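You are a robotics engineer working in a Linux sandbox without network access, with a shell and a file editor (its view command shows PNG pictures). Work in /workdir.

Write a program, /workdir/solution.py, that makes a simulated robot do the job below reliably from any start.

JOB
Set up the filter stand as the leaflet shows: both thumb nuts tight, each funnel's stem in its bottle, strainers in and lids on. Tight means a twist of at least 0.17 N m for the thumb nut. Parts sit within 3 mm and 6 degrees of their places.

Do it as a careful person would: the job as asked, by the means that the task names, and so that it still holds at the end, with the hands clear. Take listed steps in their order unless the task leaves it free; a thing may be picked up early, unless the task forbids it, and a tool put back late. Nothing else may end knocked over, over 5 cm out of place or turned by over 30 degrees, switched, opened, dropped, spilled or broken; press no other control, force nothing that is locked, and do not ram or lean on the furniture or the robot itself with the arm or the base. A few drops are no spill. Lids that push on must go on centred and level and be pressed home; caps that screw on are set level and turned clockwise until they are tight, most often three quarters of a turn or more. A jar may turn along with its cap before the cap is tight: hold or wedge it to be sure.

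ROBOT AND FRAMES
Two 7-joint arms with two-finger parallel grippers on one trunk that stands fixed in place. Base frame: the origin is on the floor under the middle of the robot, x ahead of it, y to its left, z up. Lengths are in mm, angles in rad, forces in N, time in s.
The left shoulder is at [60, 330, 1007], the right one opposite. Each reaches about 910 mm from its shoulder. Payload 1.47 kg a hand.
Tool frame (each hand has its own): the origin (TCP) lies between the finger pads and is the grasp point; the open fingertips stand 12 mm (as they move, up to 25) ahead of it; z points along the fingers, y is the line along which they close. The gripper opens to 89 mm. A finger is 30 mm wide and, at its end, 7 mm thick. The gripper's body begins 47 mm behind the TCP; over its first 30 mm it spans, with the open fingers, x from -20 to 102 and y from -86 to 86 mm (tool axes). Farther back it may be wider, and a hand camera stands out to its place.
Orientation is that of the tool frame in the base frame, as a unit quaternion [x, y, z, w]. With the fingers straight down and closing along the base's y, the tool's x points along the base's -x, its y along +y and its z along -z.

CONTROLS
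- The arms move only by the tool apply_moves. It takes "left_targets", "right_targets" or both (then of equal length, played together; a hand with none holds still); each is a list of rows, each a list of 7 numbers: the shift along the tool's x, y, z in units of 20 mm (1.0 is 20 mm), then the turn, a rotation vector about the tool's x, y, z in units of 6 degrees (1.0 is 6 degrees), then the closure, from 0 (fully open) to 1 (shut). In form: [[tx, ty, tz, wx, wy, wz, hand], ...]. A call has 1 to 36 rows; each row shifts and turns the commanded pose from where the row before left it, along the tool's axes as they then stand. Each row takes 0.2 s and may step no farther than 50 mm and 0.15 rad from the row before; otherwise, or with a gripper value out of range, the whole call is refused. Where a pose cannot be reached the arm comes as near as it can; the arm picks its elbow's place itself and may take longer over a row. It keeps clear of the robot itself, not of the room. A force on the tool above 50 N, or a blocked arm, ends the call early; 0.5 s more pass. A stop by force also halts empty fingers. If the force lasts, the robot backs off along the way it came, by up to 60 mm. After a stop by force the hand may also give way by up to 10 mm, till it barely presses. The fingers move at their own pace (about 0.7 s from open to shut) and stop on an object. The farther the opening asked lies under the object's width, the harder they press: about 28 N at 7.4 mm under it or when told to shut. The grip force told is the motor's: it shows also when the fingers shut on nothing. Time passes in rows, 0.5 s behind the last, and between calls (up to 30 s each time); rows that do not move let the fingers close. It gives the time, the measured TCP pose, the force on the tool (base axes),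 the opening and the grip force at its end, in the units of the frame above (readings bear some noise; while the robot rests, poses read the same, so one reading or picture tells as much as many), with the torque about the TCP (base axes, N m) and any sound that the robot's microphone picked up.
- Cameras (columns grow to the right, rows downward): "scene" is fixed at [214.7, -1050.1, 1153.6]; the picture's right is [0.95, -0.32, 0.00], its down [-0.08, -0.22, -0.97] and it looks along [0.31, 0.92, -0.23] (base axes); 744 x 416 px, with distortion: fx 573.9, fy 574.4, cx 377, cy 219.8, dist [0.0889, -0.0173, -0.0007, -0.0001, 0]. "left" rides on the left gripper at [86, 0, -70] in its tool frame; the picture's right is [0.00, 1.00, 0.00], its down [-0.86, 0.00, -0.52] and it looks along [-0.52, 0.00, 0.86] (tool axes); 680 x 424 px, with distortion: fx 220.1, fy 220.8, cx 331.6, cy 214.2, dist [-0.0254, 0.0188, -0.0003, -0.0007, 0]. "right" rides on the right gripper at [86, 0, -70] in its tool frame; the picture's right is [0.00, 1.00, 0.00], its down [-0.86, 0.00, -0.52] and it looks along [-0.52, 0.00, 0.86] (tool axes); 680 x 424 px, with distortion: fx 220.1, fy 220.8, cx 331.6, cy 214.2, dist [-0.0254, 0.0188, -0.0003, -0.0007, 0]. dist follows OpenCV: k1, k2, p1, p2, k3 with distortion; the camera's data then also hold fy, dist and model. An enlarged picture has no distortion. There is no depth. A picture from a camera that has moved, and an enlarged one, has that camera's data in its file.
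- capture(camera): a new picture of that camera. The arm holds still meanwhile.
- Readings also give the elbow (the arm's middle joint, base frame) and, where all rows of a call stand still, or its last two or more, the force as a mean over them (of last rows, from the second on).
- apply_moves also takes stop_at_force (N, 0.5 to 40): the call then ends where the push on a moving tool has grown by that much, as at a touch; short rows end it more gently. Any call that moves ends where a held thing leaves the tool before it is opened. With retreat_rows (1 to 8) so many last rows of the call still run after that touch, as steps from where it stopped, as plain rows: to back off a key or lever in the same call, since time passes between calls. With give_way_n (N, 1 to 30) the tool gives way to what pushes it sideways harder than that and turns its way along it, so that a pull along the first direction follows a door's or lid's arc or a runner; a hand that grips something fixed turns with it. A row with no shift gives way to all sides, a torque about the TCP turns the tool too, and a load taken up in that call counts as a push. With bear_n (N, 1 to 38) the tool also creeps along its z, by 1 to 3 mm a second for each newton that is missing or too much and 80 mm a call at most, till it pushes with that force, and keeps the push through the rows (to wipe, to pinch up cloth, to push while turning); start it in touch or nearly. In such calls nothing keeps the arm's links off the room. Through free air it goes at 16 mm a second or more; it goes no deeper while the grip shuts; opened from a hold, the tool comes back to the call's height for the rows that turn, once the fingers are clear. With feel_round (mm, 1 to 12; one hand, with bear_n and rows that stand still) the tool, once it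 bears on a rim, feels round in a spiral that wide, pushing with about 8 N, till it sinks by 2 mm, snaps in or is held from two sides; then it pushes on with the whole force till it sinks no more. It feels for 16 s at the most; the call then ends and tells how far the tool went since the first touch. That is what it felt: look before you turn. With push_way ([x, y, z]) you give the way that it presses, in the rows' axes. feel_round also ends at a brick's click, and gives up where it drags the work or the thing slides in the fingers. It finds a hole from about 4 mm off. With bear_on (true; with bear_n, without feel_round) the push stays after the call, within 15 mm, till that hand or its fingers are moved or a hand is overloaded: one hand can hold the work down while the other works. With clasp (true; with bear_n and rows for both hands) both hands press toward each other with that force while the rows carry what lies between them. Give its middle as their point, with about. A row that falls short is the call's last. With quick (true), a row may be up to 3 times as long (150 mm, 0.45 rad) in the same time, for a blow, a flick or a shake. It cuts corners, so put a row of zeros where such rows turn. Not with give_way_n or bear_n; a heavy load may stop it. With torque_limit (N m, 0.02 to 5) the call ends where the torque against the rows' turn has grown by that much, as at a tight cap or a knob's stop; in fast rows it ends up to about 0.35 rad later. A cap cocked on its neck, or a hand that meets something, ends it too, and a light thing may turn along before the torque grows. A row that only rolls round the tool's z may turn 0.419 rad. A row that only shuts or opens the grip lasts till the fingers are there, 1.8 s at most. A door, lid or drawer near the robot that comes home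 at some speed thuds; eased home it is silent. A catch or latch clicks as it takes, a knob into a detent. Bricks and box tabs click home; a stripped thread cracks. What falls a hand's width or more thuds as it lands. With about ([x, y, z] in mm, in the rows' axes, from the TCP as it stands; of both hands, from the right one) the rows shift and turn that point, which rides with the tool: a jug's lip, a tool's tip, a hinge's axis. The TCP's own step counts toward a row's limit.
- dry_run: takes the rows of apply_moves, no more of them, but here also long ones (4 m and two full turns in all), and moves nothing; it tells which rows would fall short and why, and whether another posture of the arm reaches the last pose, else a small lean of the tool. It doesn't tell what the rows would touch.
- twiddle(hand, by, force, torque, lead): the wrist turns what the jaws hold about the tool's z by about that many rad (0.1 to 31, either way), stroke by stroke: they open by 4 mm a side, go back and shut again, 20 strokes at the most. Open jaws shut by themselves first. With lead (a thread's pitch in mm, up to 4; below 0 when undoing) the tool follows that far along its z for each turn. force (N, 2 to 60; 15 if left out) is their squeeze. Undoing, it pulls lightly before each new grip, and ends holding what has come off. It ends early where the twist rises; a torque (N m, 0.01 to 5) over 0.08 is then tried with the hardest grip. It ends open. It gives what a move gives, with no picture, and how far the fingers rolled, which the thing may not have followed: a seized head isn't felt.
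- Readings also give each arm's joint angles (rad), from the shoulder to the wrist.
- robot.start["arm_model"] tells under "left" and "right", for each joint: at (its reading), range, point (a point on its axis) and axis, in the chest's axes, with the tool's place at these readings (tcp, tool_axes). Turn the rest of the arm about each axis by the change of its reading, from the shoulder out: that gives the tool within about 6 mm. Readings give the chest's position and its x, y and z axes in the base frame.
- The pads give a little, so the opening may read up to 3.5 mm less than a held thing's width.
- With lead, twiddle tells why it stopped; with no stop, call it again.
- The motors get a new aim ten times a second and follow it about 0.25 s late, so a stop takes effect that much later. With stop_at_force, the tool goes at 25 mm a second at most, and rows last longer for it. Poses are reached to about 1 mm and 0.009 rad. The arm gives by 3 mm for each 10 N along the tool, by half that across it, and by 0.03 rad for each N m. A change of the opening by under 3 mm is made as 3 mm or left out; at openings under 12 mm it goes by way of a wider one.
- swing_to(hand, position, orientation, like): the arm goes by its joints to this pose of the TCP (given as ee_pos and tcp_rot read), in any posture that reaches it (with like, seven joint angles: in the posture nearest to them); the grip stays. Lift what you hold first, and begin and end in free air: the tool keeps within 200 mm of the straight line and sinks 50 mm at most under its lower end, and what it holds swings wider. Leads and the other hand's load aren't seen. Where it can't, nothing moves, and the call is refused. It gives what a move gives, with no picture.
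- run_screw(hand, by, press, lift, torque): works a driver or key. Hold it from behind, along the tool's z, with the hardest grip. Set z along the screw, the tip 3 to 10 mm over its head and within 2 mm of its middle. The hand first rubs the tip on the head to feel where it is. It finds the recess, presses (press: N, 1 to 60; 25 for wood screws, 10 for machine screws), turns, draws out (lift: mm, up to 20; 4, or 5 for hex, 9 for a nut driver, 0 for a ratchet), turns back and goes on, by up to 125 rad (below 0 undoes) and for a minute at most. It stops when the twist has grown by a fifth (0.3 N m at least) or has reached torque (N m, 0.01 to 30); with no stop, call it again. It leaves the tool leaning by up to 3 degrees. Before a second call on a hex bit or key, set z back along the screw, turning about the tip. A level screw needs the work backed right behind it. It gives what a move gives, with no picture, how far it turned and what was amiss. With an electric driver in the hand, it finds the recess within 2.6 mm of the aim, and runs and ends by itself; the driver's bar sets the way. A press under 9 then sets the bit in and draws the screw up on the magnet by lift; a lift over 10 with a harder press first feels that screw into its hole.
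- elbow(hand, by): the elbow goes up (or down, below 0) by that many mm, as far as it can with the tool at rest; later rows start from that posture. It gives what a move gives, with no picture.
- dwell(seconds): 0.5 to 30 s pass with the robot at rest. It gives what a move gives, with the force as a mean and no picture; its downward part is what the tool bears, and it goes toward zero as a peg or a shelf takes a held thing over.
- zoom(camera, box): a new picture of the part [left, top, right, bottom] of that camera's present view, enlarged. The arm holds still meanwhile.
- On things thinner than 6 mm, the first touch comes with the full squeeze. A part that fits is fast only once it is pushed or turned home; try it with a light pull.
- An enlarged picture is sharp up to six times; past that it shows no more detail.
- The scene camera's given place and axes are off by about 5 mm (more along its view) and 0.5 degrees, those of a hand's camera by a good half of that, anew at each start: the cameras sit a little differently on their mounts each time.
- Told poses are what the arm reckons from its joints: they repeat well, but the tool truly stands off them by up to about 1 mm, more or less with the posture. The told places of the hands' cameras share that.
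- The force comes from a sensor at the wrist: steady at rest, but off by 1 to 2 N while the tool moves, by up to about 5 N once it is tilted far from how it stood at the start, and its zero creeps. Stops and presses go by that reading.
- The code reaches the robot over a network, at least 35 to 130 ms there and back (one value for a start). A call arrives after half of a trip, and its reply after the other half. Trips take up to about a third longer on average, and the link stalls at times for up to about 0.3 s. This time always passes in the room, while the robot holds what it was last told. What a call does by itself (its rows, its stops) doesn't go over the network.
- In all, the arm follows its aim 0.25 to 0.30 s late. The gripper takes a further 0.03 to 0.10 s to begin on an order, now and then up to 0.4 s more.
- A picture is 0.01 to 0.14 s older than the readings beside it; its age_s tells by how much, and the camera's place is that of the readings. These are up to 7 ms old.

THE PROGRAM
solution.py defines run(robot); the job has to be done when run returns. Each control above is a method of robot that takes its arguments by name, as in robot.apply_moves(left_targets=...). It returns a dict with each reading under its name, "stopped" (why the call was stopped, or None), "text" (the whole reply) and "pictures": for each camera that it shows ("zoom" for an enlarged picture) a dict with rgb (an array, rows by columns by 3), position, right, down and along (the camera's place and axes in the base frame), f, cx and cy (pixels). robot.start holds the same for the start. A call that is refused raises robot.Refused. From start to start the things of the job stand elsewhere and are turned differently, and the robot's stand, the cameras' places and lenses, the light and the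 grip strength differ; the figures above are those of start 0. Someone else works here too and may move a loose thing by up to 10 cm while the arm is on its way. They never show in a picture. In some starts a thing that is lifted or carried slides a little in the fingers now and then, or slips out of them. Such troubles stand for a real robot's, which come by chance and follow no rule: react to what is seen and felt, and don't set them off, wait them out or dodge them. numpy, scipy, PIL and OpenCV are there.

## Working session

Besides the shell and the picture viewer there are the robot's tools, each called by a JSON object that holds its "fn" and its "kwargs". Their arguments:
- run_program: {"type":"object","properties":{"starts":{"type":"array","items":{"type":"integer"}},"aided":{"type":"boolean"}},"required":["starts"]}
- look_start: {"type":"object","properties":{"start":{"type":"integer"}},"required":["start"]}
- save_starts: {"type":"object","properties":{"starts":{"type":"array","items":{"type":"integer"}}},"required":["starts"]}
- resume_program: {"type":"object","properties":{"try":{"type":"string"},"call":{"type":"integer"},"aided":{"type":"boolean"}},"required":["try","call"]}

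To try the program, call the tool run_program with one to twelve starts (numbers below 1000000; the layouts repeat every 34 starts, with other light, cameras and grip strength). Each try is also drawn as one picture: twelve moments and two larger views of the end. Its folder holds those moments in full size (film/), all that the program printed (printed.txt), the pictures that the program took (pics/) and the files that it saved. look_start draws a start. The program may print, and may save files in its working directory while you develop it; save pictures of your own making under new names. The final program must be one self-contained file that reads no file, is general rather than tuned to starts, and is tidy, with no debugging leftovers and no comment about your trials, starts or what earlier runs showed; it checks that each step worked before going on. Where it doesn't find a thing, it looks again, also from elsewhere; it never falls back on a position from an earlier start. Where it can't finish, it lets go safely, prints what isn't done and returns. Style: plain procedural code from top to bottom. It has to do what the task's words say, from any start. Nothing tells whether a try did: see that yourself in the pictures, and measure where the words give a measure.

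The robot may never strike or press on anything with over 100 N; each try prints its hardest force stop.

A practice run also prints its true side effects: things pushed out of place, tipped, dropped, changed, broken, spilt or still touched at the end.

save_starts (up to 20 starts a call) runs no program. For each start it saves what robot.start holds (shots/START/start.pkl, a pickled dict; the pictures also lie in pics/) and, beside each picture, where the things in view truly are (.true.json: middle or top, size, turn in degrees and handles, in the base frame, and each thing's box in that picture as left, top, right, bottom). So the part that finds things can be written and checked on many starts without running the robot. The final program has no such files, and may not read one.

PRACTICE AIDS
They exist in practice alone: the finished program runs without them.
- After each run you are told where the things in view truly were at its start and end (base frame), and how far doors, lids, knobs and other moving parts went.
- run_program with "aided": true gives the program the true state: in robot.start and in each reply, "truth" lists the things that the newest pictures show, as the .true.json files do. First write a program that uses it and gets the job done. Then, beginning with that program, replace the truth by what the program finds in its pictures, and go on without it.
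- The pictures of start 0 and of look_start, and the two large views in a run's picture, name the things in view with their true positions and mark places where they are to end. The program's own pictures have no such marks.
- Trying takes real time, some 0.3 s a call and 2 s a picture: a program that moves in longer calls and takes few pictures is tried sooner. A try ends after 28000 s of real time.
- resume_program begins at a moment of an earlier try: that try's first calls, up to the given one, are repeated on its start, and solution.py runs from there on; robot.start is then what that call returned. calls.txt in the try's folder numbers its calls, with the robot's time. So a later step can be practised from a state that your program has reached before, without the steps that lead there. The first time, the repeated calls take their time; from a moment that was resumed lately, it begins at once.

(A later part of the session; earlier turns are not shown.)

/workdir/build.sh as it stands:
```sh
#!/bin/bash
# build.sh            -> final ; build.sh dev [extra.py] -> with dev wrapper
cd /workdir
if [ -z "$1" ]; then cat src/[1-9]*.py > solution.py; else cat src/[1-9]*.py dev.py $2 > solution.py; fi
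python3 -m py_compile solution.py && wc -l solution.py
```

```bash
cd /workdir && cat src/80_job.py src/90_run.py
```

```text
# ---------------------------------------------------------------- moving a part to its place

# Where to aim, try by try, toward the camera's side and across. The camera can't tell how a post's foot swings its way.
ASIDES = ((0, 0), (0, 0), (1, 0), (-1, 0), (0, 1), (0, -1), (2, 0), (-2, 0), (0, 2), (0, -2))
POST_ASIDES = [(0, 0)] + [(sign * 1.3 * i, 0) for i in range(1, 8) for sign in (1, -1)]

# The parts that are stacked over a hole of the bridge, and how far above the bridge's underside each has its foot.
STACKED = {"funnel": -56.0, "strainer": -14.2, "lid": 30.7}

# The twist (N m) at which a nut is tight, with a margin for the reading, and the twist past which it is not turned.
TIGHT, AMPLE = 0.19, 0.27


def placed_at(kind, side):
    return next(item for item in all_of(kind) if item.placed and item.side == side)


def seen_loose(hand, part):
    """Looks at a part that is about to be taken. One picture can't tell how high a toppled post lies."""
    freedoms = loose_freedoms(part.kind, part.pose)[:1 if part.kind == "post" and toppled(part) else 2]
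    return refit(part, look_at(hand, part.kind, part.pose), freedoms)


def top_of(part):
    return carry(part.pose, (0, 0, height_of(part.kind)))


def hole_of(side):
    """The middle of the bridge's hole over a bottle."""
    holes = carry(all_of("bridge")[0].pose, [(-BOTTLE_X, 0, 0), (BOTTLE_X, 0, 0)])
    return holes[norm(holes - seat_of("bottle", side)[:3, 3]).argmin()]


def seat_of(kind, side):
    """Where a part belongs, going by the part on which it rests."""
    base = all_of("base")[0].pose
    if kind in ("bottle", "post"):
        return base @ frame((side * BOTTLE_X, 0, 18) if kind == "bottle" else (side * POST_X, 0, 6))
    if kind in ("bridge", "nut"):
        studs = [top_of(placed_at("post", end)) for end in (-1, 1)]
        x, y, _ = studs[1] - studs[0]
        if kind == "nut":
            return upright(*studs[(side + 1) // 2][:2], TABLE + 164.5, yaw_of(base))
        return upright(*(studs[0] + studs[1])[:2] / 2, TABLE + 152.5, np.arctan2(y, x))
    x, y, z = hole_of(side)
    if kind != "funnel":
        x, y, _ = top_of(placed_at("funnel" if kind == "strainer" else "strainer", side))
    return upright(x, y, z + STACKED[kind], yaw_of(base))


def look_at_seat(hand, kind, side):
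    """Measures anew the part on which a part is to rest."""
    seat = seat_of(kind, side)
    if kind in ("bridge", "nut"):
        posts = all_of("post") if kind == "bridge" else [placed_at("post", side)]
        under = min(posts, key=lambda post: norm(top_of(post) - carry(tool_of(hand), (86, 0, 0))))
        view = close_up(hand, carry(under.pose, [(0, 0, 150), (0, 0, 170)]), 14)
        freedoms, pivot = [free(4, 4), free(9, 9)], None
    else:
        below = {"bottle": "base", "post": "base", "funnel": "bridge", "strainer": "funnel", "lid": "strainer"}[kind]
        under = placed_at(below, side) if COUNTS[below] == 2 else all_of(below)[0]
        pivot = np.r_[seat[:2, 3], under.pose[2, 3] + height_of(below)]
        view = close_up(hand, pivot + 40 * np.array([(1, 0, 0), (-1, 0, 0), (0, 1, 0), (0, -1, 0)]))
        yaw = 0.6 * (COUNTS[below] == 1)
        freedoms = [free(3, 3, yaw=yaw), free(10, 10, yaw=6 * yaw)]
    if not refit(under, view, freedoms, pivot):
        all_of("base")[0].lost = True
        raise Trouble(f"the place for the {kind} is not seen")


def approach(part, seat):
    """Takes a hand over a part, again if the part shows elsewhere; gives the hand, its hold, and the move's end.

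    With no seat, the part is to be turned where it is. From here on it counts as lost until it is held,
    so that it is sought anew after any trouble.
    """
    for _ in range(4):
        sunk = TABLE - carry(part.pose, part_points(part.kind))[:, 2].min()
        part.pose = shifted(part.pose, max(0, sunk - 0.5) * UP)
        part.stood, part.lost = part.pose, True
        choice, pick, place, rest = plan_move(part, seat)
        hand, part.grip, hold = *choice[:2], inverse(part.pose) @ pick
        part.failed.append(choice)
        state.closure[hand] = closure_for(part.grip.width + 16)
        travel(hand, within_reach(hand, lifted(pick, rise_over(part, pick) + 25), 633))
        seen = seen_loose(hand, part)
        off = inverse(pick) @ part.pose @ hold
        if seen and norm(off[:3, 3]) < 7 and norm(turn_of(off)) < 6 * DEG:
            return hand, hold, place, rest
        if not seen:
            break
        part.failed.pop()
    raise Trouble(f"the {part.kind} is not where it was seen")


def take(hand, part, hold):
    """Lowers the open fingers round a part and shuts them, which centres it and turns a post square to the pads."""
    kind, width, pick = part.kind, part.grip.width, part.pose @ hold
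    slide(hand, lifted(pick, rise_over(part, pick) + 6))
    if drive(hand, steps_to(state.aim[hand], pick, 5) + [pick], stop_at_force=6):
        if (tool_of(hand) - pick)[2, 3] > 3:
            raise Trouble(f"the fingers met something on their way to the {kind}")
        slide(hand, lifted(tool_of(hand), 1.5))
    elif seen_loose(hand, part) and (off := norm((part.pose @ hold - tool_of(hand))[:2, 3])) > 0.7:
        if off > 12:
            raise Trouble(f"the {kind} is not between the fingers")
        settle(hand, shifted(pick, (part.pose @ hold - pick)[:3, 3] * (1, 1, 0)), tolerance=0.7)
    set_opening(hand, width + 3, *[width - 9] * 3)
    if abs(width_of(hand) - width + 1) > 3.5:
        raise Trouble(f"the fingers did not shut on the {kind}")
    part.in_hand = inverse(tool_of(hand)) @ part.pose
    gripped = carry(part.in_hand, (0, 0, part.grip.low + 6))
    squared = np.cross(part.in_hand[:3, :3] @ hold[:3, 1], (0, 1, 0)) * (kind == "post")
    part.in_hand = shifted(turned(part.in_hand, squared, gripped), (0, -gripped[1], 0))
    part.lost, part.taken_at, state.held[hand] = False, tool_of(hand), part


def look_in_hand(hand, part):
    """Measures how a part sits in the fingers, in which it may have slid down."""
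    tool = tool_of(hand)
    part.pose = tool @ part.in_hand
    freedoms = [free(2, 1.5, 2, 1, 2, 1 * (part.kind == "bridge"), tool), free(8, 2, 12, 2, 14, 2, tool)]
    if part.kind == "post":
        along = upright(0, 0, 0, heading_of(tool))
        freedoms = [free(0, 1.5, 3, 1, axes=along), free(6, 2, 12, 2, axes=along), free(6, 2, 8, 2, 12, axes=along)]
    falls = (12, 24, 36) if part.kind == "post" else (10, 20)
    if not refit(part, look_at(hand, part.kind, part.pose, 10), freedoms, carry(tool, (0, 0, 12)), falls):
        raise Trouble(f"the {part.kind} is not seen in the fingers")
    part.in_hand = inverse(tool) @ part.pose


def tool_at_seat(part, side, near):
    """The tool's pose that puts the held part in its seat, turned as nearly like the given pose as may be."""
    seat = seat_of(part.kind, side)
    turn = wrap(yaw_of(near @ part.in_hand) - yaw_of(seat))
    step = {"post": np.pi / 2, "bridge": np.pi}.get(part.kind)
    return seat @ frame(turn=(np.round(turn / step) * step if step else turn) * UP) @ inverse(part.in_hand)


def hover_over(hand, kind, place):
    """The tool's pose over a place from which the camera sees the seat past the held part."""
    aside = np.zeros(3)
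    if kind == "bridge":
        aside = place[:3, 1] * np.copysign(50, place[:3, 1] @ (shoulder(hand) - place[:3, 3]))
    elif kind not in ("bottle", "post") and place[2, 0] > 0:
        aside = -70 * place[:3, 2] * (1, 1, 0)
    return within_reach(hand, shifted(place, aside + (ENTRY[kind] + (42 if kind == "post" else 26)) * UP), 633)


def insert(hand, part, side, place):
    """Takes a held part to its seat and lowers it in; where it lands too high, tries again, then ever farther aside."""
    kind, entry = part.kind, ENTRY[part.kind]
    for number, aside in enumerate(POST_ASIDES if kind == "post" else ASIDES):
        if number < 2 or number % 5 == 0:
            travel(hand, hover_over(hand, kind, place))
            look_in_hand(hand, part)
            look_at_seat(hand, kind, side)
            place = tool_at_seat(part, side, place)
        aim = shifted(place, carry(upright(0, 0, 0, heading_of(place)), (*aside, 0)))
        if norm((aim - state.aim[hand])[:2, 3]) > 15:
            slide(hand, shifted(aim, (entry + 20) * UP))
        settle(hand, shifted(aim, (entry + 4) * UP), carry(part.in_hand, (0, 0, entry)))
        low = 5.5 if kind == "nut" else -4
        near = shifted(aim, min(entry, 20) * UP)
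        poses = steps_to(state.aim[hand], near, 5 if entry > 30 else 2) + steps_to(near, shifted(aim, low * UP), 2)
        drive(hand, poses + poses[-1:], stop_at_force=6 if kind == "nut" else 8)
        part.pose = tool_of(hand) @ part.in_hand
        if (tool_of(hand) - place)[2, 3] < {"nut": entry - 1.8, "post": 6}.get(kind, 2.8 + 0.15 * number):
            return
        slide(hand, shifted(tool_of(hand), ((place - tool_of(hand))[2, 3] + entry + 5) * UP), 8)
    raise Trouble(f"the {kind} does not go into its place")


def let_go(hand, part, shift=(0, 0, 0)):
    """Eases the hand, shifted by so much, then opens the fingers and draws them up clear of the part."""
    settle(hand, shifted(tool_of(hand), shift), tolerance=0.4)
    state.held[hand] = None
    set_opening(hand, *[part.grip.width + 9] * 3)
    slide(hand, lifted(state.aim[hand], rise_over(part, state.aim[hand]) + 6), 10)


def set_down(hand, part, place):
    """Lowers a held part until it touches, at about this pose of the tool, and lets go of it."""
    part.pose = place @ part.in_hand
    high, low = (within_reach(hand, shifted(place, (draw_out(part) + rise) * UP), 633) for rise in (35, 5))
    travel(hand, high)
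    drive(hand, steps_to(state.aim[hand], low, 4) + steps_to(low, shifted(place, -10 * UP), 3), stop_at_force=4)
    part.pose = tool_of(hand) @ part.in_hand
    let_go(hand, part)


def look_back(hand, part, side):
    """Measures a part that was let go in its seat; it counts as lost if it does not show there.

    A small difference in height is the camera's own error and is taken out along the line of sight.
    """
    slide(hand, within_reach(hand, shifted(state.aim[hand], 20 * UP), 633))
    bridge = all_of("bridge")[0]
    if part.kind in STACKED:
        refit(bridge, look_at(hand, "bridge", bridge.pose), [free(3, 3, yaw=0.6)])
    seat = seat_of(part.kind, side)
    part.pose = upright(*seat[:3, 3], yaw_of(part.pose))
    view = look_at(hand, part.kind, part.pose)
    freedoms = [free(3, 3, yaw=0.5 * (part is bridge)), free(5, 5, 8, 6, 6, 2 * (part is bridge))]
    part.lost = not refit(part, view, [free(4, 4)] if part.kind == "post" else freedoms)
    rise, sight = (part.pose - seat)[2, 3], top_of(part) - view.pose[:3, 3]
    if abs(rise) < 3:
        part.pose = shifted(part.pose, -rise * sight / sight[2])


def off_centre(part, side):
    """The level shift that would bring a stacked part right over its hole in the bridge."""
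    return (hole_of(side) - top_of(part)) * (1, 1, 0)


def sits_well(part, side, play):
    """Whether a part is down in its seat, a nut tight, and a stacked part within so much of its axis."""
    x, y, z = (part.pose - seat_of(part.kind, side))[:3, 3]
    centred = part.kind not in STACKED or norm(off_centre(part, side)) < play
    return (np.hypot(x, y) < 5 and -6 < z < 3 and lean_of(part.pose) < 4 * DEG and centred
            and (part.tight or part.kind != "nut"))


def turn_about(hand, start, axis, angle):
    """Turns the hand about an upright axis to so far clockwise from start; a nut that slips may end the move early."""
    now = wrap(heading_of(start) - heading_of(state.aim[hand]))
    angles = np.linspace(now, angle, int(abs(angle - now) / 0.14) + 2)
    stopped = drive(hand, [turned(start, -turn * UP, axis) for turn in (*angles[1:], angle)])
    if (stopped and "held thing" not in stopped) or norm(force_of(hand)) > 14:
        raise Trouble(f"the {hand} hand met something")


def light_stroke(hand, nut, start, axis):
    """Swings back, then turns a nut in a grip that slips easily; gives the twist that is left at the end."""
    turn_about(hand, start, axis, 0)
    set_opening(hand, *[nut.grip.width - 1.5] * 2)
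    turn_about(hand, start, axis, 2 * STROKE)
    twist = twist_of(hand)
    set_opening(hand, *[nut.grip.width + 9] * 2)
    return twist - twist_of(hand)


def firm_stroke(hand, nut, start, axis):
    """Turns a nut in the hardest grip, in small steps and no farther than is ample; gives the greatest twist felt.

    The sensor's zero changes along the stroke, so it is read on the swing back.
    """
    marks, zeros, hardest = np.linspace(0, 2 * STROKE, 7), [], 0.0
    for angle in marks[::-1]:
        turn_about(hand, start, axis, angle)
        zeros.insert(0, twist_of(hand))
    set_opening(hand, nut.grip.width + 3, nut.grip.width - 3, 0, 0)
    for angle in np.arange(0.04, 2 * STROKE, 0.04):
        turn_about(hand, start, axis, angle)
        hardest = max(hardest, twist_of(hand) - np.interp(angle, marks, zeros))
        if hardest > AMPLE:
            break
    set_opening(hand, *[nut.grip.width + 9] * 2)
    return hardest


def screw_down(hand, nut):
    """Swings the hand about the stud, stroke by stroke: lightly holding the nut until it drags, then firmly.

    Where the fingers slip short of an ample twist, three strokes have to show that it is tight.
    """
    start, state.held[hand] = tool_of(hand), None
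    axis = (start @ nut.in_hand)[:3, 3]
    lowest = start[2, 3] - (axis[2] - TABLE - 164.5) + 1
    dragged, twists = 0, []
    for number in range(45):
        start = shifted(start, -min(PITCH * STROKE / np.pi, start[2, 3] - lowest) * UP)
        if dragged < 2 and number < 30:
            dragged = dragged + 1 if abs(light_stroke(hand, nut, start, axis)) > 0.035 else 0
            continue
        twists.append(firm_stroke(hand, nut, start, axis))
        dragged = 2 if twists[-1] > TIGHT / 2 else 0
        nut.tight = twists[-1] > AMPLE or sum(twist > TIGHT for twist in twists) == 3
        if nut.tight:
            return
    raise Trouble("the nut does not come tight")


def move_on(part, side):
    """One move of a part: into its seat, where a nut is then screwed tight, or to a rest on the way there."""
    seat = seat_of(part.kind, side)
    on_stud = part.kind == "nut" and norm((part.pose - seat)[:3, 3] * (2, 2, 1)) < 12
    hand, hold, place, rest = approach(part, None if on_stud else seat)
    take(hand, part, hold)
    if not on_stud:
        slide(hand, shifted(state.aim[hand], draw_out(part) * UP), 10)
        if rest is not None:
            set_down(hand, part, place)
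            part.pose, part.stood, part.lost, part.failed = rest, rest, True, []
            return
        insert(hand, part, side, place)
    if part.kind == "nut":
        screw_down(hand, part)
    let_go(hand, part, np.clip(off_centre(part, side), -2, 2) + 0.7 * UP if part.kind in STACKED else (0, 0, 0))
    look_back(hand, part, side)


def push_free(part):
    """Pushes a cornered part gently toward open table, where it is then sought anew."""
    part.cornered, part.lost = False, True
    hand, start, end = plan_push(part)
    state.closure[hand] = 1.0
    travel(hand, within_reach(hand, shifted(start, 75 * UP), 633))
    slide(hand, within_reach(hand, shifted(start, 55 * UP), 633))
    if drive(hand, steps_to(state.aim[hand], start, 5) + [start], stop_at_force=5):
        raise Trouble(f"the fingers met something beside the {part.kind}")
    drive(hand, steps_to(start, end, 4) + [end], stop_at_force=5)
    way = (tool_of(hand) - start)[:3, 3] * (1, 1, 0)
    part.pose = shifted(part.pose, way)
    for shift in (-way / 6, 60 * UP):
        slide(hand, within_reach(hand, shifted(state.aim[hand], shift), 633), 10)


def free_hand(hand):
    """Puts back what a hand holds, or draws its open fingers up."""
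    part = state.held[hand]
    if part:
        try:
            set_down(hand, part, part.taken_at)
        except Trouble as trouble:
            print(f"Putting the {part.kind} back: {trouble}.")
            part.pose = tool_of(hand) @ part.in_hand
        part.lost, state.held[hand] = True, None
    if tool_of(hand)[2, 3] < TABLE + 280:
        set_opening(hand, *[max(width_of(hand), 88.8 * (1 - state.closure[hand])) + 6] * 2)
        drive(hand, steps_to(state.aim[hand], within_reach(hand, lifted(state.aim[hand], 60), 633), 10))


def mount(kind, side):
    """Puts a part of this kind in its place, with new tries where a step fails.

    A toppled part goes first, as it may roll away. One that no grip reaches goes last and is pushed free.
    """
    loose = [item for item in all_of(kind) if not item.placed]
    for item in loose:
        item.lost, item.cornered = item.lost or toppled(item), False
    play = 1.5
    for _ in range(18):
        try:
            seat = seat_of(kind, side)
            if not all(search_for(item, [] if item.placed else [seat]) for item in state.things if item.lost):
                break
            part = min(loose, key=lambda item: ((way := norm((item.pose - seat)[:2, 3])) > 15, item.cornered,
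                                                not toppled(item), way))
            if sits_well(part, side, play):
                part.pose = upright(*top_of(part)[:2], seat_of(kind, side)[2, 3], yaw_of(part.pose))
                part.placed, part.side = True, side
                return
            in_seat = norm((part.pose - seat)[:2, 3]) < 15
            play = min(3.0, play + 0.4 * in_seat)
            if part.cornered and not in_seat:
                push_free(part)
            else:
                move_on(part, side)
        except Trouble as trouble:
            print(f"With a {kind}: {trouble}.")
            free_hand(state.busy)
    raise Trouble(f"a {kind} could not be put in its place")

# ---------------------------------------------------------------- the job

def begin(robot):
    start = robot.start
    state.robot, state.reading, state.model = robot, start, start["arm_model"]
    state.chest = np.array(start["chest position"], float)
    state.aim = {hand: tool_of(hand) for hand in HANDS}
    state.closure, state.held = dict.fromkeys(HANDS, 0.0), dict.fromkeys(HANDS)
    state.correction, state.calibrated = {hand: np.eye(4) for hand in HANDS}, set()
    state.lens = {hand: make_view(start["pictures"][hand], np.eye(4)) for hand in HANDS}
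    state.mount = {hand: inverse(tool_of(hand)) @ state.lens[hand].told for hand in HANDS}
    state.things, state.busy, state.surveyed = [], "right", False
    state.wall, state.leaflet = 485.0, thing("leaflet", upright(860, 0, TABLE))


def run(robot):
    begin(robot)
    steps = [(kind, order) for kind in ("bottle", "post", "bridge", "nut", "funnel", "strainer", "lid")
             for order in (1, -1)[:COUNTS[kind]]]
    try:
        survey()
        far = 1 if all_of("base")[0].pose[0, 0] > 0 else -1
        while steps:
            mount(steps[0][0], steps[0][1] * far)
            steps.pop(0)
        print("The filter stand is set up.")
    except Trouble as trouble:
        print(f"Stopped: {trouble}. Not done: {', '.join(kind for kind, _ in steps)}.")
    try:
        if state.busy:
            park(state.busy)
    except Trouble as trouble:
        print(f"Drawing back: {trouble}.")
```

```bash
cd /workdir && ./build.sh dev && cat dev.py
```

```text
1941 solution.py


# ======== development wrapper
import pickle as _pk, time as _tm, os as _os, sys as _sys, copy as _cp, traceback as _tb
LOG=[]; VERBOSE=[True]; EXTRA={'survey':[]}; SHORT=[]
np.set_printoptions(suppress=True,linewidth=250,precision=2)
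_out=open('trace.txt','w'); _print=print
def trace(*a): _print(*a,file=_out,flush=True)
def print(*a): trace('!!',*a); _print('@%d'%getattr(state,'n',0),*a)
def pstr(p): return '%s r%s'%(p[:3,3].round(2),(turn_of(p)/DEG).round(2))
_call=call
def call(control,**k):
    try: r=_call(control,**k)
    except Trouble as t: print('REFUSED',t,np.round(k.get('like',0),2),joints_of(k.get('hand',state.busy))); raise
    state.n=getattr(state,'n',0)+1
    ex=[l for l in r['text'].split('\n') if not l.startswith(('left_','right_','time','chest','left joints','right joints','stops so','hardest'))]
    if control not in('zoom','capture'):
        h=k.get('hand') or ('left' if 'left_targets' in k else 'right' if 'right_targets' in k else state.busy or 'right')
        fn=[f.name for f in _tb.extract_stack()[:-1] if f.name not in('drive','glide','slide','<listcomp>')][-1]
        trace('   #%d %.0fs %s %s'%(state.n,r['time'],fn,h[0]),len(k.get(h+'_targets',[])),r[h+'_ee_pos'],'F',r[h+'_force'],'T',r[h+'_torque'],'w',r[h+'_gripper_width'],r[h+'_gripper_force'],'Ey',int(r[h+'_elbow'][1]),'J',np.round(r[h+'_joint angles'],1),ex or '')
    return r
_make_view=make_view
def make_view(*a,**k):
    v=_make_view(*a,**k); v.n=getattr(state,'n',0); return v
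def small(v):
    if not hasattr(v,'copy'):
        v.copy=SimpleNamespace(**{**vars(v),'tint':None,'rgb':cv2.imencode('.jpg',v.rgb,[1,95,cv2.IMWRITE_JPEG_SAMPLING_FACTOR,cv2.IMWRITE_JPEG_SAMPLING_FACTOR_444])[1].ravel()})
    v.copy.pose=v.pose; return v.copy
_T0=_tm.time()
_fit=fit
def fit(kind,pose,views,freedom,others=(),pivot=None,spacing=2.0):
    r=_fit(kind,pose,views,freedom,others,pivot,spacing)
    if not views or QUIET[0]: return r
    LOG.append(dict(kind=kind,start=pose,views=[small(v) for v in views],freedom=np.array(freedom),others=[SimpleNamespace(kind=o.kind,pose=o.pose.copy()) for o in others],k=dict(pivot=pivot,spacing=spacing),result=r))
    fn=[f.name for f in _tb.extract_stack()[:-1] if f.name not in('refit','best_fit','<listcomp>')][-1]
    trace('  fit%d @%d'%(len(LOG)-1,views[-1].n),fn,kind,pstr(r[0]),'d',(r[0]-pose)[:3,3].round(1),'s %.2f w %.2f'%r[1:])
    return r
_look_down=look_down
def look_down(*a,**k):
    v=_look_down(*a,**k); EXTRA['survey']+=[small(x) for x in v]; return v
_choose=plan_move
def plan_move(part,goal):
    t=_tm.time(); r=_choose(part,goal); trace(' grip',r[0][0],'w %d tilt %.0f along %d'%(r[0][1].width,r[0][2]/DEG,r[0][3]),'head %.0f %.0f'%(heading_of(r[1])/DEG,heading_of(r[2])/DEG),'from',pstr(part.pose),'rest',None if r[3] is None else pstr(r[3]),'%.1fs'%(_tm.time()-t)); return r
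_search=search_for
def search_for(part,*a):
    trace('== search @%d'%state.n,part.kind,pstr(part.pose)); checkpoint(('search',part.kind)); r=_search(part,*a); r and print('found',part.kind,middle_of(part.kind,part.pose).round(),'lean %.0f'%(lean_of(part.pose)/DEG)); return r
_match=best_match
def best_match(kind,spot,guesses,views,known):
    QUIET[0]=True; t=_tm.time(); r=_match(kind,spot,guesses,views,known); QUIET[0]=False
    LOG.append(dict(kind=kind,start=r[1],views=[small(v) for v in views],spot=spot,guesses=guesses,others=[SimpleNamespace(kind=o.kind,pose=o.pose.copy()) for o in known],result=(r[1] if r[1] is not None else np.eye(4),r[0],0)))
    trace('  match%d @%d'%(len(LOG)-1,state.n),kind,spot.round(),'s %.2f'%r[0],r[1] is not None and (middle_of(kind,r[1]).round(),round(lean_of(r[1])/DEG)),'%.0fs'%(_tm.time()-t)); return r
QUIET=[False]
_lih=look_in_hand
def look_in_hand(hand,part):
    a=part.in_hand; _lih(hand,part); D=part.in_hand@inverse(a); trace(' inhand',(carry(D,(0,0,12))-(0,0,12)).round(2),(turn_of(D)/DEG).round(2))
_insert=insert
def insert(hand,part,side,place):
    _insert(hand,part,side,place); trace(' depth',(part.pose-seat_of(part.kind,side))[:3,3].round(2))
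_look_back=look_back
def look_back(hand,part,side):
    _look_back(hand,part,side)
    if part.kind in STACKED: trace(' offcentre',part.kind,-off_centre(part,side).round(2),'%.1f'%norm(off_centre(part,side)))
def checkpoint(tag):
    d={k:v for k,v in vars(state).items() if k not in('robot','reading','lens')}
    d['lens']={h:SimpleNamespace(**{**vars(v),'rgb':v.rgb.shape}) for h,v in state.lens.items()}
    if 'old_edges' in d: CK['maps']=(d.pop('old_edges').astype(np.float16),d.pop('bare'))
    cp={id(o):SimpleNamespace(**{**vars(o),'failed':[],'grip':tuple(getattr(o,'grip',()) or ())}) for o in state.things}
    d['things']=list(cp.values()); d['held']={h:o and cp[id(o)] for h,o in state.held.items()}
    CK[state.n]=_pk.dumps((tag,d))
CK={}
def restore(robot,run,n):
    import glob
    ck=_pk.load(open(glob.glob('/workdir/runs/%s*/ck.pkl'%run)[0],'rb')); tag,d=_pk.loads(ck[n])
    if 'maps' in ck: state.old_edges,state.bare=ck['maps'][0].astype(np.float32),ck['maps'][1]
    state.bridge_rest=np.zeros(CELLS[::-1],np.uint8); state.front,state.wall,state.leaflet=find_borders(state.bare); vars(state).update(d); state.robot=robot; state.reading=robot.start
    for v in state.lens.values(): v.rgb=np.zeros(v.rgb,np.uint8)
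    for o in state.things: vars(o).update({**vars(thing(o.kind,o.pose)),**vars(o)}); o.placed|=o.kind=='base'; o.grip=Grip(*o.grip) if len(getattr(o,'grip',()))==4 else GRIPS.get(o.kind,[None])[0]
    return tag
_mount=mount
def mount(kind,side):
    trace('=====',kind,side,'@%d'%state.n,'real %.0f cpu %.0f rss %d'%(_tm.time()-_T0,_tm.process_time(),__import__('resource').getrusage(0).ru_maxrss/1000)); checkpoint(('mount',kind,side)); _mount(kind,side)
_screw=screw_down
def screw_down(hand,nut,*a):
    trace('== screw @%d'%state.n); checkpoint(('screw',hand,*a)); FS.clear(); n=state.n; _screw(hand,nut,*a)
    trace(' screwed: calls',state.n-n,'tilt %.0f'%(np.arccos(-tool_of(hand)[2,2])/DEG),'firm (at call, peak, force)',FS)
FS=[]; _fs=firm_stroke
def firm_stroke(hand,*a):
    n=state.n; r=_fs(hand,*a); FS.append((n,round(float(r),2))); return r
def dump():
    _pk.dump((LOG,EXTRA),open('log.pkl','wb')); _pk.dump(CK,open('ck.pkl','wb'))
NAMES={'filter stand base':'base','funnel bridge':'bridge','square post':'post','catch bottle':'bottle','plastic funnel':'funnel','cone strainer':'strainer','strainer lid':'lid','thumb nut':'nut','funnel rack':'rack'}
def true_things(tr):
    return [thing(NAMES[t['name']],upright(t['centre'][0],t['centre'][1],t['foot_top_z'][0],t['yaw']*DEG)) for t in tr if t['name'] in NAMES]
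_run=run
def run(robot):
    try: _run(robot)
    finally: dump()
```

{"fn": "run_program", "kwargs": {"starts": [173,174,175,176,177,178]}}

```text
start 173: the program ran to its end; ended at 1435 s after 944 calls; force stops 0; side effects: none; picture: runs/053_start173/film.png
truly, at the start (base frame, mm): filter stand base middle [636.0, 29.0, 752.0], turned 67.0 degrees; funnel bridge middle [435.0, 124.0, 756.0], turned 89.0 degrees; square post middle [537.0, -173.0, 831.0], turned -89.0 degrees; catch bottle middle [464.0, -104.0, 786.0], turned -79.0 degrees; plastic funnel middle [632.0, 337.0, 791.0], turned -89.0 degrees; cone strainer middle [598.0, 471.0, 765.0], turned 65.0 degrees; strainer lid middle [453.0, 340.0, 754.0], turned 9.0 degrees; square post middle [537.0, -233.0, 831.0], turned -89.0 degrees; catch bottle middle [570.0, -313.0, 786.0], turned 113.0 degrees; plastic funnel middle [633.0, 258.0, 791.0], turned -89.0 degrees; cone strainer middle [554.0, 256.0, 803.0], turned -89.0 degrees; strainer lid middle [742.0, 315.0, 754.0], turned -69.0 degrees; thumb nut middle [490.0, -173.0, 772.0], turned -89.0 degrees; thumb nut middle [490.0, -233.0, 772.0], turned -89.0 degrees; funnel rack middle [593.0, 297.0, 779.0], turned -89.0 degrees; post block middle [515.0, -203.0, 756.0], turned -89.0 degrees
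truly, at the end (base frame, mm): filter stand base middle [637.0, 29.0, 752.0], turned 67.0 degrees; funnel bridge middle [637.0, 29.0, 899.0], turned 67.0 degrees; square post middle [672.0, 110.0, 831.0], turned 67.0 degrees; catch bottle middle [651.0, 62.0, 804.0], turned -17.0 degrees; plastic funnel middle [622.0, -3.0, 878.0], turned -171.0 degrees; cone strainer middle [623.0, -3.0, 904.0], turned -133.0 degrees; strainer lid middle [624.0, -3.0, 938.0], turned -13.0 degrees; square post middle [602.0, -52.0, 831.0], turned -26.0 degrees; catch bottle middle [623.0, -4.0, 804.0], turned 75.0 degrees; plastic funnel middle [651.0, 61.0, 878.0], turned -146.0 degrees; cone strainer middle [650.0, 60.0, 904.0], turned -146.0 degrees; strainer lid middle [650.0, 59.0, 938.0], turned -66.0 degrees; thumb nut middle [672.0, 110.0, 911.0], turned -16.0 degrees; thumb nut middle [602.0, -52.0, 911.0], turned -33.0 degrees; tube connector middle [420.0, -413.0, 746.0], turned 180.0 degrees; tube connector middle [457.0, -391.0, 746.0], turned 180.0 degrees
@65 With a bottle: the bottle is not where it was seen.
@71 found bottle [ 602. -261.  786.] lean 0
@943 The filter stand is set up.

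start 174: the program ran to its end; ended at 1046 s after 611 calls; force stops 0; side effects: none; picture: runs/053_start174/film.png
truly, at the start (base frame, mm): filter stand base middle [621.0, -33.0, 752.0], turned 85.0 degrees; funnel bridge middle [437.0, -52.0, 755.0], turned -89.0 degrees; square post middle [598.0, -215.0, 831.0], turned -52.0 degrees; catch bottle middle [421.0, -258.0, 786.0], turned -139.0 degrees; plastic funnel middle [629.0, 222.0, 791.0], turned -85.0 degrees; cone strainer middle [522.0, 22.0, 765.0], turned -3.0 degrees; strainer lid middle [375.0, 280.0, 754.0], turned 18.0 degrees; square post middle [635.0, -262.0, 831.0], turned -52.0 degrees; catch bottle middle [504.0, -399.0, 786.0], turned -178.0 degrees; plastic funnel middle [351.0, 29.0, 781.0], turned 50.0 degrees; cone strainer middle [660.0, 309.0, 765.0], turned 177.0 degrees; strainer lid middle [411.0, 168.0, 754.0], turned -122.0 degrees; thumb nut middle [561.0, -244.0, 772.0], turned -52.0 degrees; thumb nut middle [598.0, -291.0, 772.0], turned -52.0 degrees; post block middle [599.0, -252.0, 756.0], turned -52.0 degrees; funnel rack middle [592.0, 178.0, 779.0], turned -85.0 degrees
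truly, at the end (base frame, mm): filter stand base middle [621.0, -33.0, 752.0], turned 85.0 degrees; funnel bridge middle [621.0, -32.0, 899.0], turned -94.0 degrees; square post middle [628.0, 55.0, 831.0], turned 85.0 degrees; catch bottle middle [625.0, 4.0, 804.0], turned -108.0 degrees; plastic funnel middle [624.0, 4.0, 878.0], turned -154.0 degrees; cone strainer middle [624.0, 4.0, 904.0], turned 12.0 degrees; strainer lid middle [618.0, -67.0, 938.0], turned -7.0 degrees; square post middle [614.0, -120.0, 831.0], turned -7.0 degrees; catch bottle middle [618.0, -68.0, 804.0], turned -117.0 degrees; plastic funnel middle [618.0, -67.0, 878.0], turned 85.0 degrees; cone strainer middle [618.0, -67.0, 904.0], turned -144.0 degrees; strainer lid middle [624.0, 4.0, 938.0], turned -162.0 degrees; thumb nut middle [628.0, 55.0, 911.0], turned 5.0 degrees; thumb nut middle [614.0, -120.0, 911.0], turned -11.0 degrees; citrus feed bottle middle [575.0, -505.0, 795.0], turned -90.0 degrees; tube connector middle [407.0, -491.0, 746.0], turned 180.0 degrees
@610 The filter stand is set up.

start 175: the program ran to its end; ended at 1042 s after 638 calls; force stops 0; side effects: none; picture: runs/053_start175/film.png
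truly, at the start (base frame, mm): filter stand base middle [570.0, -34.0, 752.0], turned -79.0 degrees; funnel bridge middle [436.0, -5.0, 756.0], turned -81.0 degrees; square post middle [678.0, -227.0, 831.0], turned -82.0 degrees; catch bottle middle [516.0, -211.0, 786.0], turned -46.0 degrees; plastic funnel middle [711.0, 12.0, 781.0], turned -16.0 degrees; cone strainer middle [768.0, 288.0, 765.0], turned 162.0 degrees; strainer lid middle [418.0, 331.0, 754.0], turned -177.0 degrees; square post middle [687.0, -287.0, 831.0], turned -82.0 degrees; catch bottle middle [430.0, -195.0, 786.0], turned -42.0 degrees; plastic funnel middle [474.0, 207.0, 781.0], turned 23.0 degrees; cone strainer middle [715.0, 125.0, 765.0], turned 83.0 degrees; strainer lid middle [632.0, 388.0, 754.0], turned -108.0 degrees; thumb nut middle [632.0, -233.0, 772.0], turned -82.0 degrees; thumb nut middle [640.0, -293.0, 772.0], turned -82.0 degrees; bridge rest middle [436.0, -5.0, 745.0], turned -81.0 degrees; funnel rack middle [610.0, 250.0, 779.0], turned -90.0 degrees
truly, at the end (base frame, mm): filter stand base middle [570.0, -34.0, 752.0], turned -79.0 degrees; funnel bridge middle [570.0, -33.0, 899.0], turned -78.0 degrees; square post middle [587.0, -120.0, 831.0], turned -169.0 degrees; catch bottle middle [578.0, -69.0, 804.0], turned -40.0 degrees; plastic funnel middle [577.0, -69.0, 878.0], turned -39.0 degrees; cone strainer middle [563.0, 1.0, 904.0], turned 133.0 degrees; strainer lid middle [578.0, -69.0, 938.0], turned 100.0 degrees; square post middle [553.0, 52.0, 831.0], turned 9.0 degrees; catch bottle middle [564.0, 1.0, 804.0], turned -7.0 degrees; plastic funnel middle [563.0, 2.0, 878.0], turned -56.0 degrees; cone strainer middle [578.0, -69.0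, 904.0], turned 95.0 degrees; strainer lid middle [563.0, 1.0, 938.0], turned 129.0 degrees; thumb nut middle [587.0, -120.0, 911.0], turned -39.0 degrees; thumb nut middle [553.0, 52.0, 911.0], turned -22.0 degrees; tube connector middle [420.0, -463.0, 746.0], turned 180.0 degrees; tube connector middle [457.0, -441.0, 746.0], turned 180.0 degrees
@634 The filter stand is set up.

start 176: the program ran to its end; ended at 1212 s after 729 calls; force stops 0; side effects: none; picture: runs/053_start176/film.png
truly, at the start (base frame, mm): filter stand base middle [577.0, 82.0, 752.0], turned -79.0 degrees; funnel bridge middle [385.0, 165.0, 746.0], turned 92.0 degrees; square post middle [658.0, -139.0, 831.0], turned -102.0 degrees; catch bottle middle [492.0, -203.0, 786.0], turned -72.0 degrees; plastic funnel middle [719.0, 153.0, 781.0], turned -154.0 degrees; cone strainer middle [814.0, 398.0, 765.0], turned -110.0 degrees; strainer lid middle [484.0, 398.0, 754.0], turned 167.0 degrees; square post middle [645.0, -197.0, 831.0], turned -102.0 degrees; catch bottle middle [477.0, -99.0, 786.0], turned 71.0 degrees; plastic funnel middle [535.0, 511.0, 781.0], turned 125.0 degrees; cone strainer middle [570.0, 310.0, 803.0], turned -90.0 degrees; strainer lid middle [474.0, 290.0, 754.0], turned -82.0 degrees; thumb nut middle [612.0, -129.0, 772.0], turned -102.0 degrees; thumb nut middle [599.0, -187.0, 772.0], turned -102.0 degrees; funnel rack middle [610.0, 350.0, 779.0], turned -90.0 degrees; bridge rest middle [450.0, 100.0, 745.0], turned -90.0 degrees
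truly, at the end (base frame, mm): filter stand base middle [577.0, 82.0, 752.0], turned -79.0 degrees; funnel bridge middle [576.0, 83.0, 899.0], turned 101.0 degrees; square post middle [594.0, -4.0, 831.0], turned -79.0 degrees; catch bottle middle [570.0, 119.0, 804.0], turned -4.0 degrees; plastic funnel middle [583.0, 49.0, 878.0], turned 120.0 degrees; cone strainer middle [570.0, 118.0, 904.0], turned -139.0 degrees; strainer lid middle [570.0, 118.0, 938.0], turned -6.0 degrees; square post middle [560.0, 169.0, 831.0], turned -81.0 degrees; catch bottle middle [584.0, 47.0, 804.0], turned 42.0 degrees; plastic funnel middle [570.0, 119.0, 878.0], turned 8.0 degrees; cone strainer middle [583.0, 49.0, 904.0], turned -88.0 degrees; strainer lid middle [583.0, 49.0, 938.0], turned -74.0 degrees; thumb nut middle [594.0, -4.0, 911.0], turned -51.0 degrees; thumb nut middle [560.0, 169.0, 911.0], turned -50.0 degrees; tube connector middle [420.0, -363.0, 746.0], turned 180.0 degrees; amber feed bottle middle [625.0, -435.0, 795.0], turned -90.0 degrees
@725 The filter stand is set up.

start 177: the program ran to its end; ended at 1200 s after 718 calls; force stops 0; side effects: none; picture: runs/053_start177/film.png
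truly, at the start (base frame, mm): filter stand base middle [707.0, 41.0, 752.0], turned 128.0 degrees; funnel bridge middle [533.0, -15.0, 756.0], turned -91.0 degrees; square post middle [678.0, -218.0, 831.0], turned -75.0 degrees; catch bottle middle [788.0, -139.0, 786.0], turned 42.0 degrees; plastic funnel middle [490.0, 297.0, 781.0], turned 69.0 degrees; cone strainer middle [833.0, 403.0, 765.0], turned 49.0 degrees; strainer lid middle [672.0, 399.0, 754.0], turned -4.0 degrees; square post middle [693.0, -276.0, 831.0], turned -75.0 degrees; catch bottle middle [542.0, -198.0, 786.0], turned 74.0 degrees; plastic funnel middle [488.0, 193.0, 781.0], turned 163.0 degrees; cone strainer middle [582.0, 300.0, 765.0], turned 176.0 degrees; strainer lid middle [569.0, 218.0, 754.0], turned -89.0 degrees; thumb nut middle [632.0, -230.0, 772.0], turned -75.0 degrees; thumb nut middle [647.0, -288.0, 772.0], turned -75.0 degrees; post block middle [664.0, -252.0, 756.0], turned -75.0 degrees; bridge rest middle [533.0, -15.0, 745.0], turned -91.0 degrees
truly, at the end (base frame, mm): filter stand base middle [708.0, 41.0, 752.0], turned 128.0 degrees; funnel bridge middle [707.0, 41.0, 899.0], turned -52.0 degrees; square post middle [762.0, -28.0, 831.0], turned 38.0 degrees; catch bottle middle [731.0, 13.0, 804.0], turned 86.0 degrees; plastic funnel middle [685.0, 69.0, 878.0], turned 18.0 degrees; cone strainer middle [686.0, 69.0, 904.0], turned 18.0 degrees; strainer lid middle [687.0, 70.0, 938.0], turned 27.0 degrees; square post middle [653.0, 110.0, 831.0], turned -54.0 degrees; catch bottle middle [686.0, 69.0, 804.0], turned 62.0 degrees; plastic funnel middle [729.0, 13.0, 878.0], turned -159.0 degrees; cone strainer middle [730.0, 13.0, 904.0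], turned 173.0 degrees; strainer lid middle [730.0, 13.0, 938.0], turned -86.0 degrees; thumb nut middle [762.0, -28.0, 911.0], turned -65.0 degrees; thumb nut middle [653.0, 110.0, 911.0], turned -53.0 degrees; tube connector middle [520.0, -463.0, 746.0], turned 180.0 degrees; tube connector middle [557.0, -441.0, 746.0], turned 180.0 degrees
@96 With a post: the post is out of the fingers.
@104 found post [ 722. -117.  826.] lean 0
@714 The filter stand is set up.

start 178: the program ran to its end; ended at 1165 s after 682 calls; force stops 0; side effects: none; picture: runs/053_start178/film.png
truly, at the start (base frame, mm): filter stand base middle [657.0, -46.0, 752.0], turned -85.0 degrees; funnel bridge middle [519.0, -34.0, 756.0], turned -71.0 degrees; square post middle [720.0, -235.0, 831.0], turned -123.0 degrees; catch bottle middle [533.0, -191.0, 786.0], turned 74.0 degrees; plastic funnel middle [703.0, 221.0, 791.0], turned -97.0 degrees; cone strainer middle [516.0, 264.0, 765.0], turned -105.0 degrees; strainer lid middle [491.0, 182.0, 754.0], turned 167.0 degrees; square post middle [687.0, -285.0, 831.0], turned -123.0 degrees; catch bottle middle [846.0, -363.0, 786.0], turned 129.0 degrees; plastic funnel middle [694.0, 142.0, 791.0], turned -97.0 degrees; cone strainer middle [761.0, 26.0, 765.0], turned 81.0 degrees; strainer lid middle [589.0, 369.0, 754.0], turned 124.0 degrees; thumb nut middle [681.0, -209.0, 772.0], turned -123.0 degrees; thumb nut middle [648.0, -260.0, 772.0], turned -123.0 degrees; bridge rest middle [512.0, -53.0, 745.0], turned -85.0 degrees; post block middle [685.0, -248.0, 756.0], turned -123.0 degrees
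truly, at the end (base frame, mm): filter stand base middle [657.0, -46.0, 752.0], turned -85.0 degrees; funnel bridge middle [657.0, -46.0, 899.0], turned -85.0 degrees; square post middle [665.0, -134.0, 831.0], turned -175.0 degrees; catch bottle middle [661.0, -81.0, 804.0], turned 5.0 degrees; plastic funnel middle [656.0, -9.0, 878.0], turned -157.0 degrees; cone strainer middle [655.0, -10.0, 904.0], turned -125.0 degrees; strainer lid middle [660.0, -81.0, 938.0], turned 94.0 degrees; square post middle [650.0, 42.0, 831.0], turned -88.0 degrees; catch bottle middle [655.0, -10.0, 804.0], turned 53.0 degrees; plastic funnel middle [661.0, -81.0, 878.0], turned -136.0 degrees; cone strainer middle [661.0, -81.0, 904.0], turned 126.0 degrees; strainer lid middle [655.0, -11.0, 938.0], turned 105.0 degrees; thumb nut middle [665.0, -134.0, 911.0], turned -133.0 degrees; thumb nut middle [650.0, 42.0, 911.0], turned -59.0 degrees; tube connector middle [470.0, -513.0, 746.0], turned 180.0 degrees; tube connector middle [507.0, -491.0, 746.0], turned 180.0 degrees
@611 With a lid: the lid is out of the fingers.
@621 found lid [494. 180. 753.] lean 0
@678 The filter stand is set up.
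```

```bash
cd /workdir && cat chk.py && python3 chk.py 053; ls runs/053_start173; grep -n "offcentre\|=====" runs/053_start173/trace.txt
```

```text
# chk.py <run prefix>: printed lines and nut peaks of a batch
import glob,sys,re
for d in sorted(glob.glob('/workdir/runs/%s*'%sys.argv[1])):
    t=open(d+'/trace.txt').read()
    print(d.split('/')[-1],'offc',re.findall(r'offcentre (\w)\w+ \[.*\] ([\d.]+)',t).__repr__().replace("'","").replace(', ',' '),'peaks',[re.findall(r', ([\d.-]+)\)',l) for l in t.split('\n') if l.startswith(' screwed')].__repr__().replace("'",""))
053_start173 offc [(f 1.9) (f 2.2) (f 0.3) (f 2.5) (f 0.8) (s 1.6) (s 1.6) (s 1.9) (s 2.6) (s 2.8) (s 2.5) (l 2.5) (l 3.4) (l 2.3) (l 4.8) (l 4.1) (l 0.8) (l 2.1) (l 1.1)] peaks [[0.27], [0.32]]
053_start174 offc [(f 1.5) (f 2.6) (f 1.2) (s 0.4) (s 0.7) (l 0.8) (l 0.4)] peaks [[0.27], [0.32]]
053_start175 offc [(f 0.6) (f 0.5) (s 0.6) (s 0.9) (l 0.2) (l 0.7)] peaks [[0.33], [0.31]]
053_start176 offc [(f 2.0) (f 0.6) (f 0.3) (s 2.5) (s 1.9) (s 0.7) (s 1.2) (l 2.2) (l 1.3) (l 0.7)] peaks [[0.3], [0.28]]
053_start177 offc [(f 0.6) (f 0.6) (s 0.4) (s 1.1) (l 0.3) (l 0.4)] peaks [[0.08, 0.27], [0.18, 0.32]]
053_start178 offc [(f 0.1) (f 0.7) (s 1.9) (s 0.8) (s 0.6) (l 0.4) (l 1.0)] peaks [[0.31], [0.27]]
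calls.txt
ck.pkl
film
film.png
log.pkl
pics
printed.txt
solution.py
trace.txt
40:===== bottle 1 @34 real 45 cpu 8 rss 308
76:===== bottle -1 @59 real 77 cpu 11 rss 308
127:===== post 1 @94 real 120 cpu 16 rss 308
167:===== post -1 @122 real 154 cpu 18 rss 308
205:===== bridge 1 @148 real 184 cpu 20 rss 308
239:===== nut 1 @171 real 215 cpu 24 rss 308
398:===== nut -1 @317 real 528 cpu 26 rss 308
561:===== funnel 1 @467 real 881 cpu 28 rss 308
598: offcentre funnel [0.43 1.88 0.  ] 1.9
632: offcentre funnel [1.06 1.97 0.  ] 2.2
673: offcentre funnel [0.08 0.29 0.  ] 0.3
674:===== funnel -1 @546 real 978 cpu 38 rss 308
715: offcentre funnel [0.27 2.47 0.  ] 2.5
750: offcentre funnel [ 0.2  -0.74  0.  ] 0.8
751:===== strainer 1 @600 real 1054 cpu 44 rss 308
787: offcentre strainer [-1.42 -0.73  0.  ] 1.6
817: offcentre strainer [-0.35  1.53  0.  ] 1.6
818:===== strainer -1 @644 real 1127 cpu 51 rss 308
847: offcentre strainer [-0.04  1.93  0.  ] 1.9
884: offcentre strainer [-2.43  0.93  0.  ] 2.6
925: offcentre strainer [-1.58  2.26  0.  ] 2.8
965: offcentre strainer [-2.48 -0.07  0.  ] 2.5
966:===== lid 1 @747 real 1274 cpu 65 rss 308
1004: offcentre lid [-1.71 -1.87  0.  ] 2.5
1037: offcentre lid [-1.76 -2.89  0.  ] 3.4
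1074: offcentre lid [-0.62 -2.23  0.  ] 2.3
1111: offcentre lid [-2.21 -4.31  0.  ] 4.8
1143: offcentre lid [-1.28 -3.94  0.  ] 4.1
1178: offcentre lid [0.8  0.15 0.  ] 0.8
1179:===== lid -1 @893 real 1508 cpu 80 rss 308
1218: offcentre lid [0.41 2.02 0.  ] 2.1
1251: offcentre lid [1.1  0.09 0.  ] 1.1
```

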